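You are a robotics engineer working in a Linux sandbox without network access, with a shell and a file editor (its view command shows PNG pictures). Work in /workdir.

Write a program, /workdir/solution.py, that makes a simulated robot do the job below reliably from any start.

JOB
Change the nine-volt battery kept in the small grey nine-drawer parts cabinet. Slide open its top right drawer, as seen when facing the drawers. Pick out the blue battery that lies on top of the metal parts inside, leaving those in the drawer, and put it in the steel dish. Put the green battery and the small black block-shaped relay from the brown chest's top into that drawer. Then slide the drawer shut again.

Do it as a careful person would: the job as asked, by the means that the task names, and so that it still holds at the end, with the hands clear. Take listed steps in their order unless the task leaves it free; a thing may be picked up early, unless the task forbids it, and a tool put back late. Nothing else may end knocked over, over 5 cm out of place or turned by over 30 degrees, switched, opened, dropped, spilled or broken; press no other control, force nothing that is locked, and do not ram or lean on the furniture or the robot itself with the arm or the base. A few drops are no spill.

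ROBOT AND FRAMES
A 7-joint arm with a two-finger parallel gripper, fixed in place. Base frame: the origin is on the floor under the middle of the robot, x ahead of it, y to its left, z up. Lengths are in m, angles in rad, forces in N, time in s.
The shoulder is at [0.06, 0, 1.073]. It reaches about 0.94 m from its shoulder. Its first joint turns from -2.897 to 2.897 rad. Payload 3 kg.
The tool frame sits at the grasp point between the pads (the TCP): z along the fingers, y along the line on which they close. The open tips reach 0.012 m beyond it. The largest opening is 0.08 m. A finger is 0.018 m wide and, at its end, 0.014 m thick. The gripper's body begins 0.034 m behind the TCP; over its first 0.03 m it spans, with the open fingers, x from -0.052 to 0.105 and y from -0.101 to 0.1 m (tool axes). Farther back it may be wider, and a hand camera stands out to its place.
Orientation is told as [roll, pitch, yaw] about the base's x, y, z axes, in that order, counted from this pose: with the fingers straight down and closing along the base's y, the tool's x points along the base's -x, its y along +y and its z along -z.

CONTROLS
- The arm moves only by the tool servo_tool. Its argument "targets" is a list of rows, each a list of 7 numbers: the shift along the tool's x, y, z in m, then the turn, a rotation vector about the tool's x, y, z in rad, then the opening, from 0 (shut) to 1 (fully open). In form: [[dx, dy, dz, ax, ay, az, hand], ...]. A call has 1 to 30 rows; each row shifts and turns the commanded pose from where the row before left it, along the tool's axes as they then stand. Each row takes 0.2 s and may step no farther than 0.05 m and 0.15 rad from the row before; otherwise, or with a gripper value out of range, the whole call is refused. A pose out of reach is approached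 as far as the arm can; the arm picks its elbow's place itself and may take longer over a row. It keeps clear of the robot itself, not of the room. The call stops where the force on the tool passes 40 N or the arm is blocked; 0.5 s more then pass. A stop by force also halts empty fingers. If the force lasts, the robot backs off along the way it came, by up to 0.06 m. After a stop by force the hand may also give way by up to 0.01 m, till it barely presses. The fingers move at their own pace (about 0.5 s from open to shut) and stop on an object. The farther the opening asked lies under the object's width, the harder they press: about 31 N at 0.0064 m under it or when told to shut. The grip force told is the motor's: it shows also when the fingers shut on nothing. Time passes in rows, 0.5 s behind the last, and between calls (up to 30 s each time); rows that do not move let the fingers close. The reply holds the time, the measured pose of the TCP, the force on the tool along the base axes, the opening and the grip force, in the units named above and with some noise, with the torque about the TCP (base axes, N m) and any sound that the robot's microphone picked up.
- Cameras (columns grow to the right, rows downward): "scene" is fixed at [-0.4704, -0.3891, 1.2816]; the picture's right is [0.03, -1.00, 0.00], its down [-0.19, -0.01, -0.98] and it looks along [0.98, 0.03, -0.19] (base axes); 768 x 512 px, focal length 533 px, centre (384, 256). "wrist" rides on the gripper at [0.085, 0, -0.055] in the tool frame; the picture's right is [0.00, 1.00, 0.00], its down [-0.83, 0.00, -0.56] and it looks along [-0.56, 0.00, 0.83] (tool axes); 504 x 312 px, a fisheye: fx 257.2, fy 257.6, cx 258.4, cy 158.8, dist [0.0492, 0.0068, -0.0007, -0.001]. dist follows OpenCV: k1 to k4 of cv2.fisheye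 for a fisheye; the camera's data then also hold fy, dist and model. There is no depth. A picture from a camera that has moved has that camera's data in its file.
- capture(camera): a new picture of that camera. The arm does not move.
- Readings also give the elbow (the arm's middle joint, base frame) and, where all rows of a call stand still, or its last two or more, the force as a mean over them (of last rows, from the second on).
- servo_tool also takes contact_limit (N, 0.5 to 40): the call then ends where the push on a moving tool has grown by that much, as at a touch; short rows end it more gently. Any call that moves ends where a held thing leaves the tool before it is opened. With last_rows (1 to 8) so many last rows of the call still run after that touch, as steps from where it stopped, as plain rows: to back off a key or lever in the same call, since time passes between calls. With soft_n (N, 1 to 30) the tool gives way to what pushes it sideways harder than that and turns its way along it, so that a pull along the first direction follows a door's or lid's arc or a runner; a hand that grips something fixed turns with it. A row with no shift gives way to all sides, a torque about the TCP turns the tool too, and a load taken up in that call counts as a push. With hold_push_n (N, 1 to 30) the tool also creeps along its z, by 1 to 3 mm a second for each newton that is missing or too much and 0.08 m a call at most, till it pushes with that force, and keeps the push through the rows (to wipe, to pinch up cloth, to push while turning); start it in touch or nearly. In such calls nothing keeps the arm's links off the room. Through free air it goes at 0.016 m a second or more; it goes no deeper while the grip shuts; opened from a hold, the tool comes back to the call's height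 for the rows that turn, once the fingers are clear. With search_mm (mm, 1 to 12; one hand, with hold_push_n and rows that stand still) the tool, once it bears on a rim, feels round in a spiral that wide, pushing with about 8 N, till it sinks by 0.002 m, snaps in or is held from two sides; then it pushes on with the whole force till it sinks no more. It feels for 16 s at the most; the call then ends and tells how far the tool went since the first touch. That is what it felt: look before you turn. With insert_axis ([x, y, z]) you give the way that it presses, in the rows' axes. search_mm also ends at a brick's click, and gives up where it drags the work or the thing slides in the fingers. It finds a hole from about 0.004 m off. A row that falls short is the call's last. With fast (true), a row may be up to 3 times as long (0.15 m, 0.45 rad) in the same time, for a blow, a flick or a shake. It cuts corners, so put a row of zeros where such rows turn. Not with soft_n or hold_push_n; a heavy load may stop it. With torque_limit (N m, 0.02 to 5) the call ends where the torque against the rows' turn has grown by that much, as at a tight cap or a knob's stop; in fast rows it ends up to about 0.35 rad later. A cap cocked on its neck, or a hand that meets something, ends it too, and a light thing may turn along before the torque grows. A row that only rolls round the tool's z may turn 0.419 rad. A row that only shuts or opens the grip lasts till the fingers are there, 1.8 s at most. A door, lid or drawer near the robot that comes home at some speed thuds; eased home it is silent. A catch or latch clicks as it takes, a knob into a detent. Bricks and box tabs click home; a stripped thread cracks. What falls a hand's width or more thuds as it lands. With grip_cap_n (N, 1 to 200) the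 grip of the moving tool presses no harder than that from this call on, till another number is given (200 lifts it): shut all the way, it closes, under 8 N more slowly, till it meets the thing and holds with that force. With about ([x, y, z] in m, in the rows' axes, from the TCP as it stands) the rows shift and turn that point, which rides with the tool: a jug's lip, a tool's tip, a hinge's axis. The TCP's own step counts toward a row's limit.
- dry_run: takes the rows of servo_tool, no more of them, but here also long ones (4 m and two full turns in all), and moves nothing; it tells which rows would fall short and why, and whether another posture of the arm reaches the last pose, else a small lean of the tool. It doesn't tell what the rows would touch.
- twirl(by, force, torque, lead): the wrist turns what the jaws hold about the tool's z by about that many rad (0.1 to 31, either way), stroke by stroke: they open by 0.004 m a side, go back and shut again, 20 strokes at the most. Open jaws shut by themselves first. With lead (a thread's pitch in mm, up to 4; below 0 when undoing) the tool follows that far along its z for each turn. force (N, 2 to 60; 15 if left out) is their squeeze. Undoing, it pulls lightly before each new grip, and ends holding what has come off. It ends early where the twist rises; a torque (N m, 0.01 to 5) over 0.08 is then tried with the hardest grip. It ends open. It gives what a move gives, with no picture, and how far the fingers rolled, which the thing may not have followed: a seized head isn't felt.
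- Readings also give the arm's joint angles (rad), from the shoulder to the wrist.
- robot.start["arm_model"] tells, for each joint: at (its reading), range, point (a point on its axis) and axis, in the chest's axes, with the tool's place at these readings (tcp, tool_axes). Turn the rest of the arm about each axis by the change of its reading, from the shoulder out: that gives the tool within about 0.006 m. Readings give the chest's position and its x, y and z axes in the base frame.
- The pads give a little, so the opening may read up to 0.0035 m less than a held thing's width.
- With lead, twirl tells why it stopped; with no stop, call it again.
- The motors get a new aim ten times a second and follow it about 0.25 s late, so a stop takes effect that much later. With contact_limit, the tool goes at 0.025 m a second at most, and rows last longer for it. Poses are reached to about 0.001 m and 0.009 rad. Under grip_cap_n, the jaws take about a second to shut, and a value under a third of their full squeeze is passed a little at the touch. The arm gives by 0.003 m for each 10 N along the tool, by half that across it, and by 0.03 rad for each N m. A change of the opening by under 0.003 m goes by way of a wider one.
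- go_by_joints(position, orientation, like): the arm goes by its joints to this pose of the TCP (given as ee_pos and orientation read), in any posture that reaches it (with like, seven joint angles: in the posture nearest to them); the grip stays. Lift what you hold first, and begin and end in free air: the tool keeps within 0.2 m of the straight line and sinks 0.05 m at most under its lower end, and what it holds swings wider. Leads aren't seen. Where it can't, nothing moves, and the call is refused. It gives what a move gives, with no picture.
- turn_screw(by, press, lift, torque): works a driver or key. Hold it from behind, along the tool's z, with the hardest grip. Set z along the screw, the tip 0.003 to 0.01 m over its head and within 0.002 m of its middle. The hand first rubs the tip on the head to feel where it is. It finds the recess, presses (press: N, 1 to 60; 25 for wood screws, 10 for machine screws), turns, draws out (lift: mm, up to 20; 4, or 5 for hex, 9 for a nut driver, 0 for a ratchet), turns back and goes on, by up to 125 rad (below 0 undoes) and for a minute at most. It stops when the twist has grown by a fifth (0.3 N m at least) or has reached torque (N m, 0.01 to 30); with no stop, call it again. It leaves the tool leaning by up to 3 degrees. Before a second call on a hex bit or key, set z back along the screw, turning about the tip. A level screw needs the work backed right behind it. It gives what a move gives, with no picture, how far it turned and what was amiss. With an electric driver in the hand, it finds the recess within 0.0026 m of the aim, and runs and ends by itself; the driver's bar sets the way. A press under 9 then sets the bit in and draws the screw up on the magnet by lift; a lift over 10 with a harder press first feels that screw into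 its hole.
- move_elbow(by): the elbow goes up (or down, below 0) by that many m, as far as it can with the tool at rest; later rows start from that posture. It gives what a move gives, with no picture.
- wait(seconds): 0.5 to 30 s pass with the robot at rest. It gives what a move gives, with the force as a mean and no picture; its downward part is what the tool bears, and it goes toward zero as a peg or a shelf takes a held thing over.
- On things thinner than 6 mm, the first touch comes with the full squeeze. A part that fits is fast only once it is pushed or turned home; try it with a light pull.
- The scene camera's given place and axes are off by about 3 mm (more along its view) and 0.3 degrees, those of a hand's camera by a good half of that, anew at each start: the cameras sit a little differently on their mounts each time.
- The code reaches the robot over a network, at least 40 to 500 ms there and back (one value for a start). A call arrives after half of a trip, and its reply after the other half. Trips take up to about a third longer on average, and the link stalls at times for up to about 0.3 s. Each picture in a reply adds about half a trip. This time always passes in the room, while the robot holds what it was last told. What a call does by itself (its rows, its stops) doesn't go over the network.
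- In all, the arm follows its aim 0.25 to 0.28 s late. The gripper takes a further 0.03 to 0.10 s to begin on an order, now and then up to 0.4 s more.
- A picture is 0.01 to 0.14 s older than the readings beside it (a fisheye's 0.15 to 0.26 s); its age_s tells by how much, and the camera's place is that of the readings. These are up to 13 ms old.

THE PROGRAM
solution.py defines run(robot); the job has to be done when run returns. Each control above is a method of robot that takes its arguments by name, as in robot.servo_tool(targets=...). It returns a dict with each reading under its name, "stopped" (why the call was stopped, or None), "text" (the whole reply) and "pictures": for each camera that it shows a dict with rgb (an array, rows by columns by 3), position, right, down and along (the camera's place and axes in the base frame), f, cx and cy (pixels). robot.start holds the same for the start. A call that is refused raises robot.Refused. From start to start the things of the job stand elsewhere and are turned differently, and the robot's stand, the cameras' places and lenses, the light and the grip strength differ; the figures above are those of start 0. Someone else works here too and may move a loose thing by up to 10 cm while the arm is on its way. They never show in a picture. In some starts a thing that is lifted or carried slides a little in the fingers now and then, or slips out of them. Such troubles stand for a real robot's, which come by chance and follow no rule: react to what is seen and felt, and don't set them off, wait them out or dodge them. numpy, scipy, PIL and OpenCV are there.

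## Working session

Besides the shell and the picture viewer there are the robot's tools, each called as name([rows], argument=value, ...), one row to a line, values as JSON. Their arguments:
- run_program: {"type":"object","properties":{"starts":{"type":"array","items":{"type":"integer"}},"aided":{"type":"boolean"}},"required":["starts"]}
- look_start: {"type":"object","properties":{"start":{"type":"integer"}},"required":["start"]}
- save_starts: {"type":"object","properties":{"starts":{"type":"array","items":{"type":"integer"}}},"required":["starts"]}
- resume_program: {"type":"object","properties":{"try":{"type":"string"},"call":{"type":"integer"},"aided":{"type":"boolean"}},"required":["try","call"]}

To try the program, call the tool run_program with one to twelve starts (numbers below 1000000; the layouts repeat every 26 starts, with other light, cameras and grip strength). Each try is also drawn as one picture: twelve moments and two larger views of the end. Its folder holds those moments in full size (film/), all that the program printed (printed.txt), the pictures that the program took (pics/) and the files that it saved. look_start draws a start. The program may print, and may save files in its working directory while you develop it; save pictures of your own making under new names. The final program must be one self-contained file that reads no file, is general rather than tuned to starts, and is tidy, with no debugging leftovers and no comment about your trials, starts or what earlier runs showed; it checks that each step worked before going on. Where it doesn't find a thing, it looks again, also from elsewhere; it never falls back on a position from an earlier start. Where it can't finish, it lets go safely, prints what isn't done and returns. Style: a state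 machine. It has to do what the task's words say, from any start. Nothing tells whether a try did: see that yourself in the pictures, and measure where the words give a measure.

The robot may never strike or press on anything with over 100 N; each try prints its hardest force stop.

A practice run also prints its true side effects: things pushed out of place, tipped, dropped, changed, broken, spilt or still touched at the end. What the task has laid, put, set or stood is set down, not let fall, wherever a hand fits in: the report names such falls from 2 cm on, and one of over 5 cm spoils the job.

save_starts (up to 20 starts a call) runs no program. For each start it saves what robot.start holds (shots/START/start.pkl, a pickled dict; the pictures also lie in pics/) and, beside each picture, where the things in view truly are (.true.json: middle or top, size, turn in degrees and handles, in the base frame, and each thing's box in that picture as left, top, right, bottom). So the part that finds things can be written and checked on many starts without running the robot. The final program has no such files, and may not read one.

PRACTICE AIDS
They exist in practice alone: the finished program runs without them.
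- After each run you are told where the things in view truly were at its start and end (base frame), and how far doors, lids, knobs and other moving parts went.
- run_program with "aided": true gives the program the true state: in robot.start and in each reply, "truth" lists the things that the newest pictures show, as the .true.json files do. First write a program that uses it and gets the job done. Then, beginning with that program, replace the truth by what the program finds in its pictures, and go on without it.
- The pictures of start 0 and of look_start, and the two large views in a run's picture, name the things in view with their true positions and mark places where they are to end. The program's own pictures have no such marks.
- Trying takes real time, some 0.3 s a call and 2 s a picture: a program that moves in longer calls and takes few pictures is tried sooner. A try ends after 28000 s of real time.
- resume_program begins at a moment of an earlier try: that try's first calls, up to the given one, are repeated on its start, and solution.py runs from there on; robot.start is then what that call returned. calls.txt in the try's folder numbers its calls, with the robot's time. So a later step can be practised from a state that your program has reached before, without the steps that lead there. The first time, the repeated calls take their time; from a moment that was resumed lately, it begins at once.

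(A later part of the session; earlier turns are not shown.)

View /workdir/dev/m1.png

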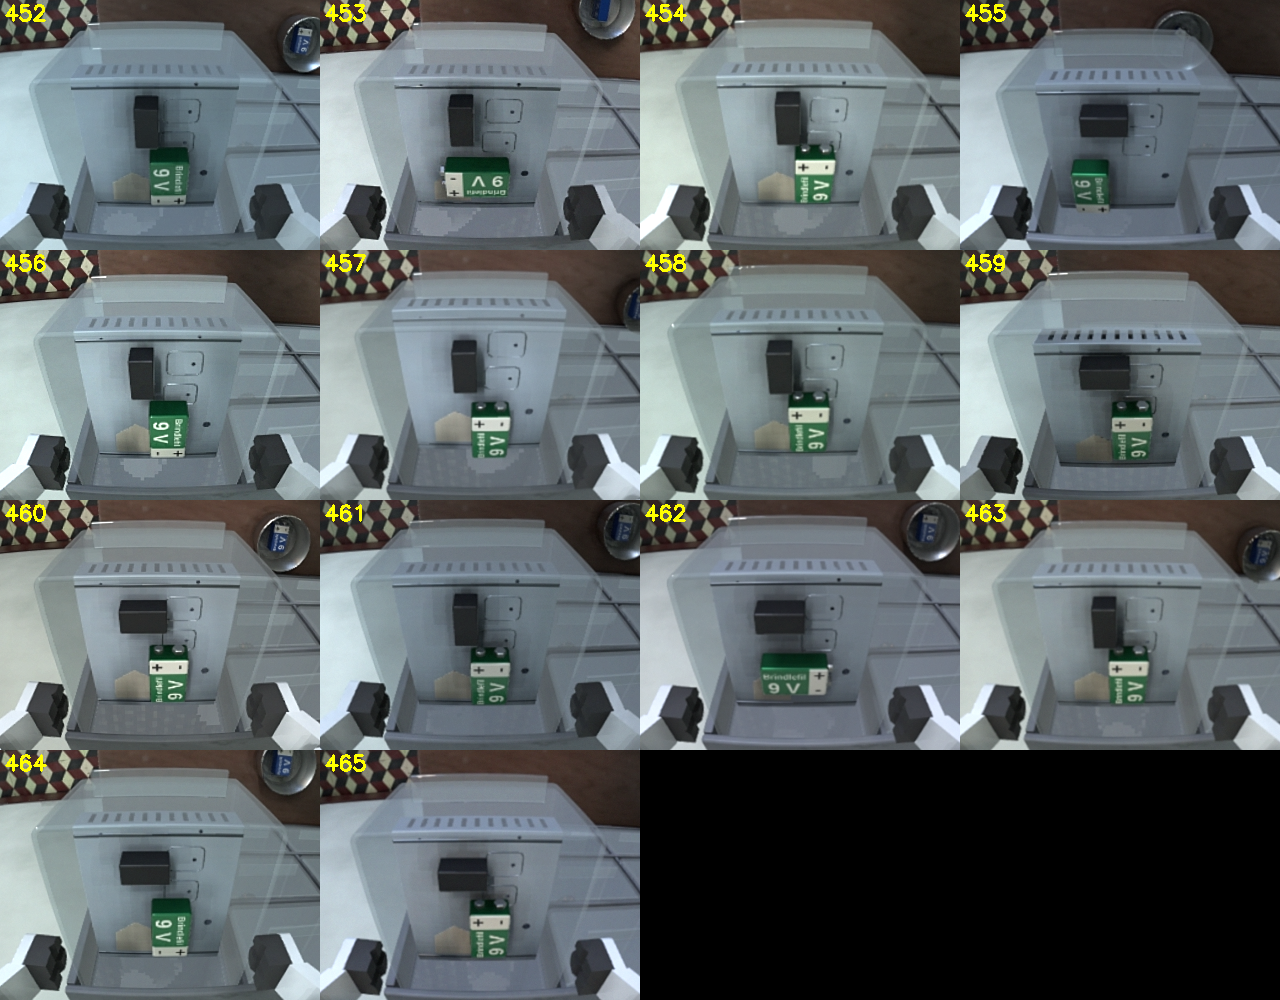

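```bash
cd /workdir && md5sum solution.py && wc -l solution.py && python -c "import ast;ast.parse(open('solution.py').read());print('parses')" && grep -nE "open\(|imwrite|pickle|np\.save|np\.load|truth|\.save\(" solution.py; grep -niE "start [0-9]|trial|earlier run|debug" solution.py; grep -nE "^(import|from) " solution.py; ls; ls runs 2>/dev/null | tail -30
```

```text
58107b5605115743e488f87bea46c5ca  solution.py
1639 solution.py
parses
533:            trial, rows = moved(change), []
535:                eye, marks = trial.from_base(view.eye), trial.from_base(marks)
9:import itertools
10:from collections import Counter
11:from contextlib import suppress
12:from dataclasses import dataclass, field, replace
13:from functools import partial
15:import cv2
16:import numpy as np
17:from scipy import ndimage
18:from scipy.optimize import least_squares
19:from scipy.spatial.transform import Rotation
__pycache__
bak
dev
pics
runs
shots
solution.py
src
start0
047_start437
047_start438
047_start439
048_start425
049_start440
049_start441
049_start442
049_start443
049_start444
049_start445
049_start446
049_start447
049_start448
049_start449
049_start450
049_start451
050_start452
050_start453
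050_start454
050_start455
050_start456
050_start457
050_start458
050_start459
050_start460
050_start461
050_start462
050_start463
051_start464
051_start465
```

View /workdir/dev/m1.png

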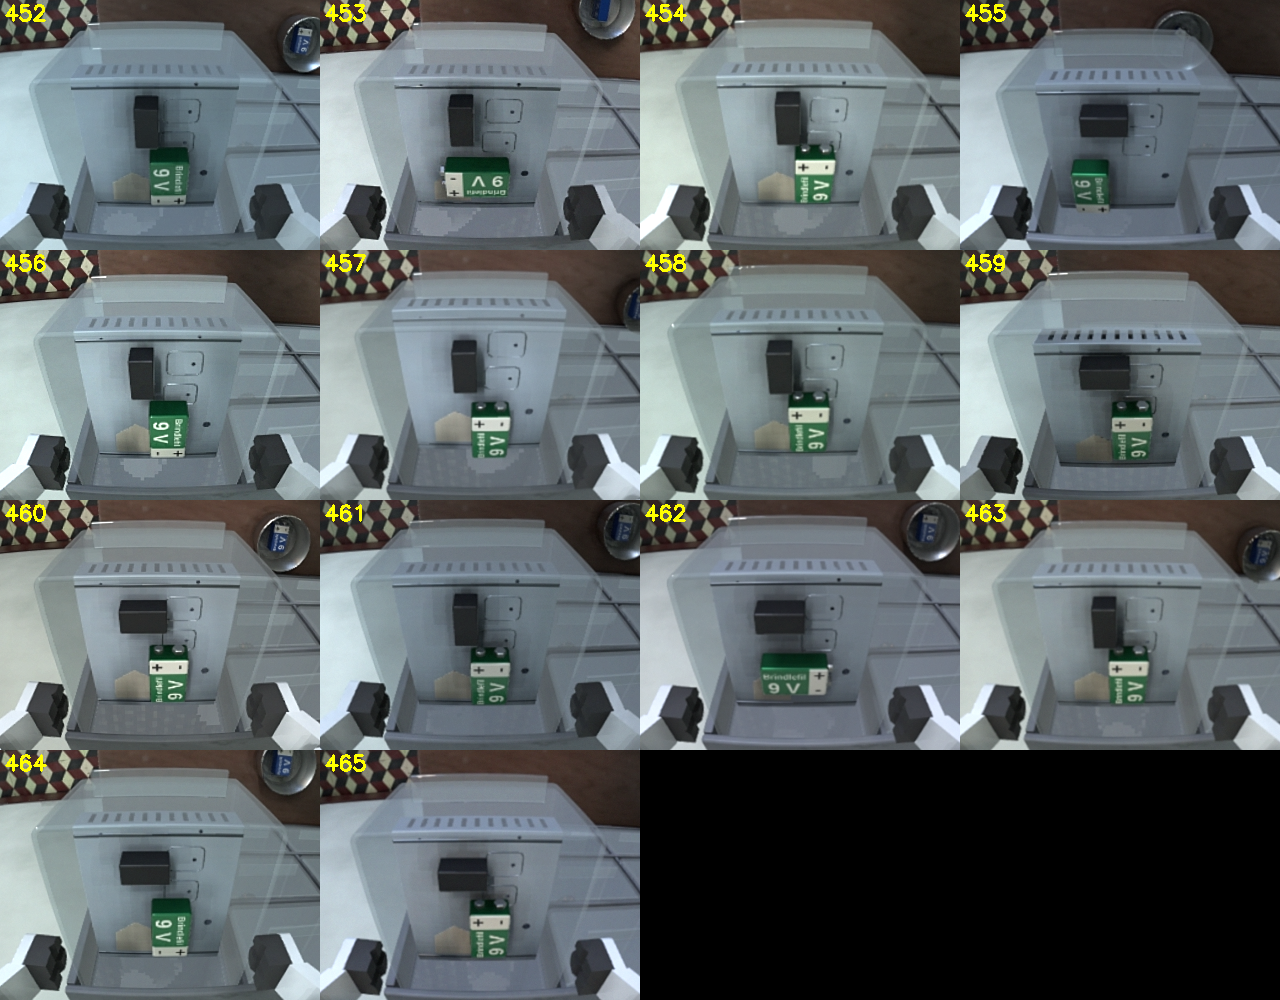

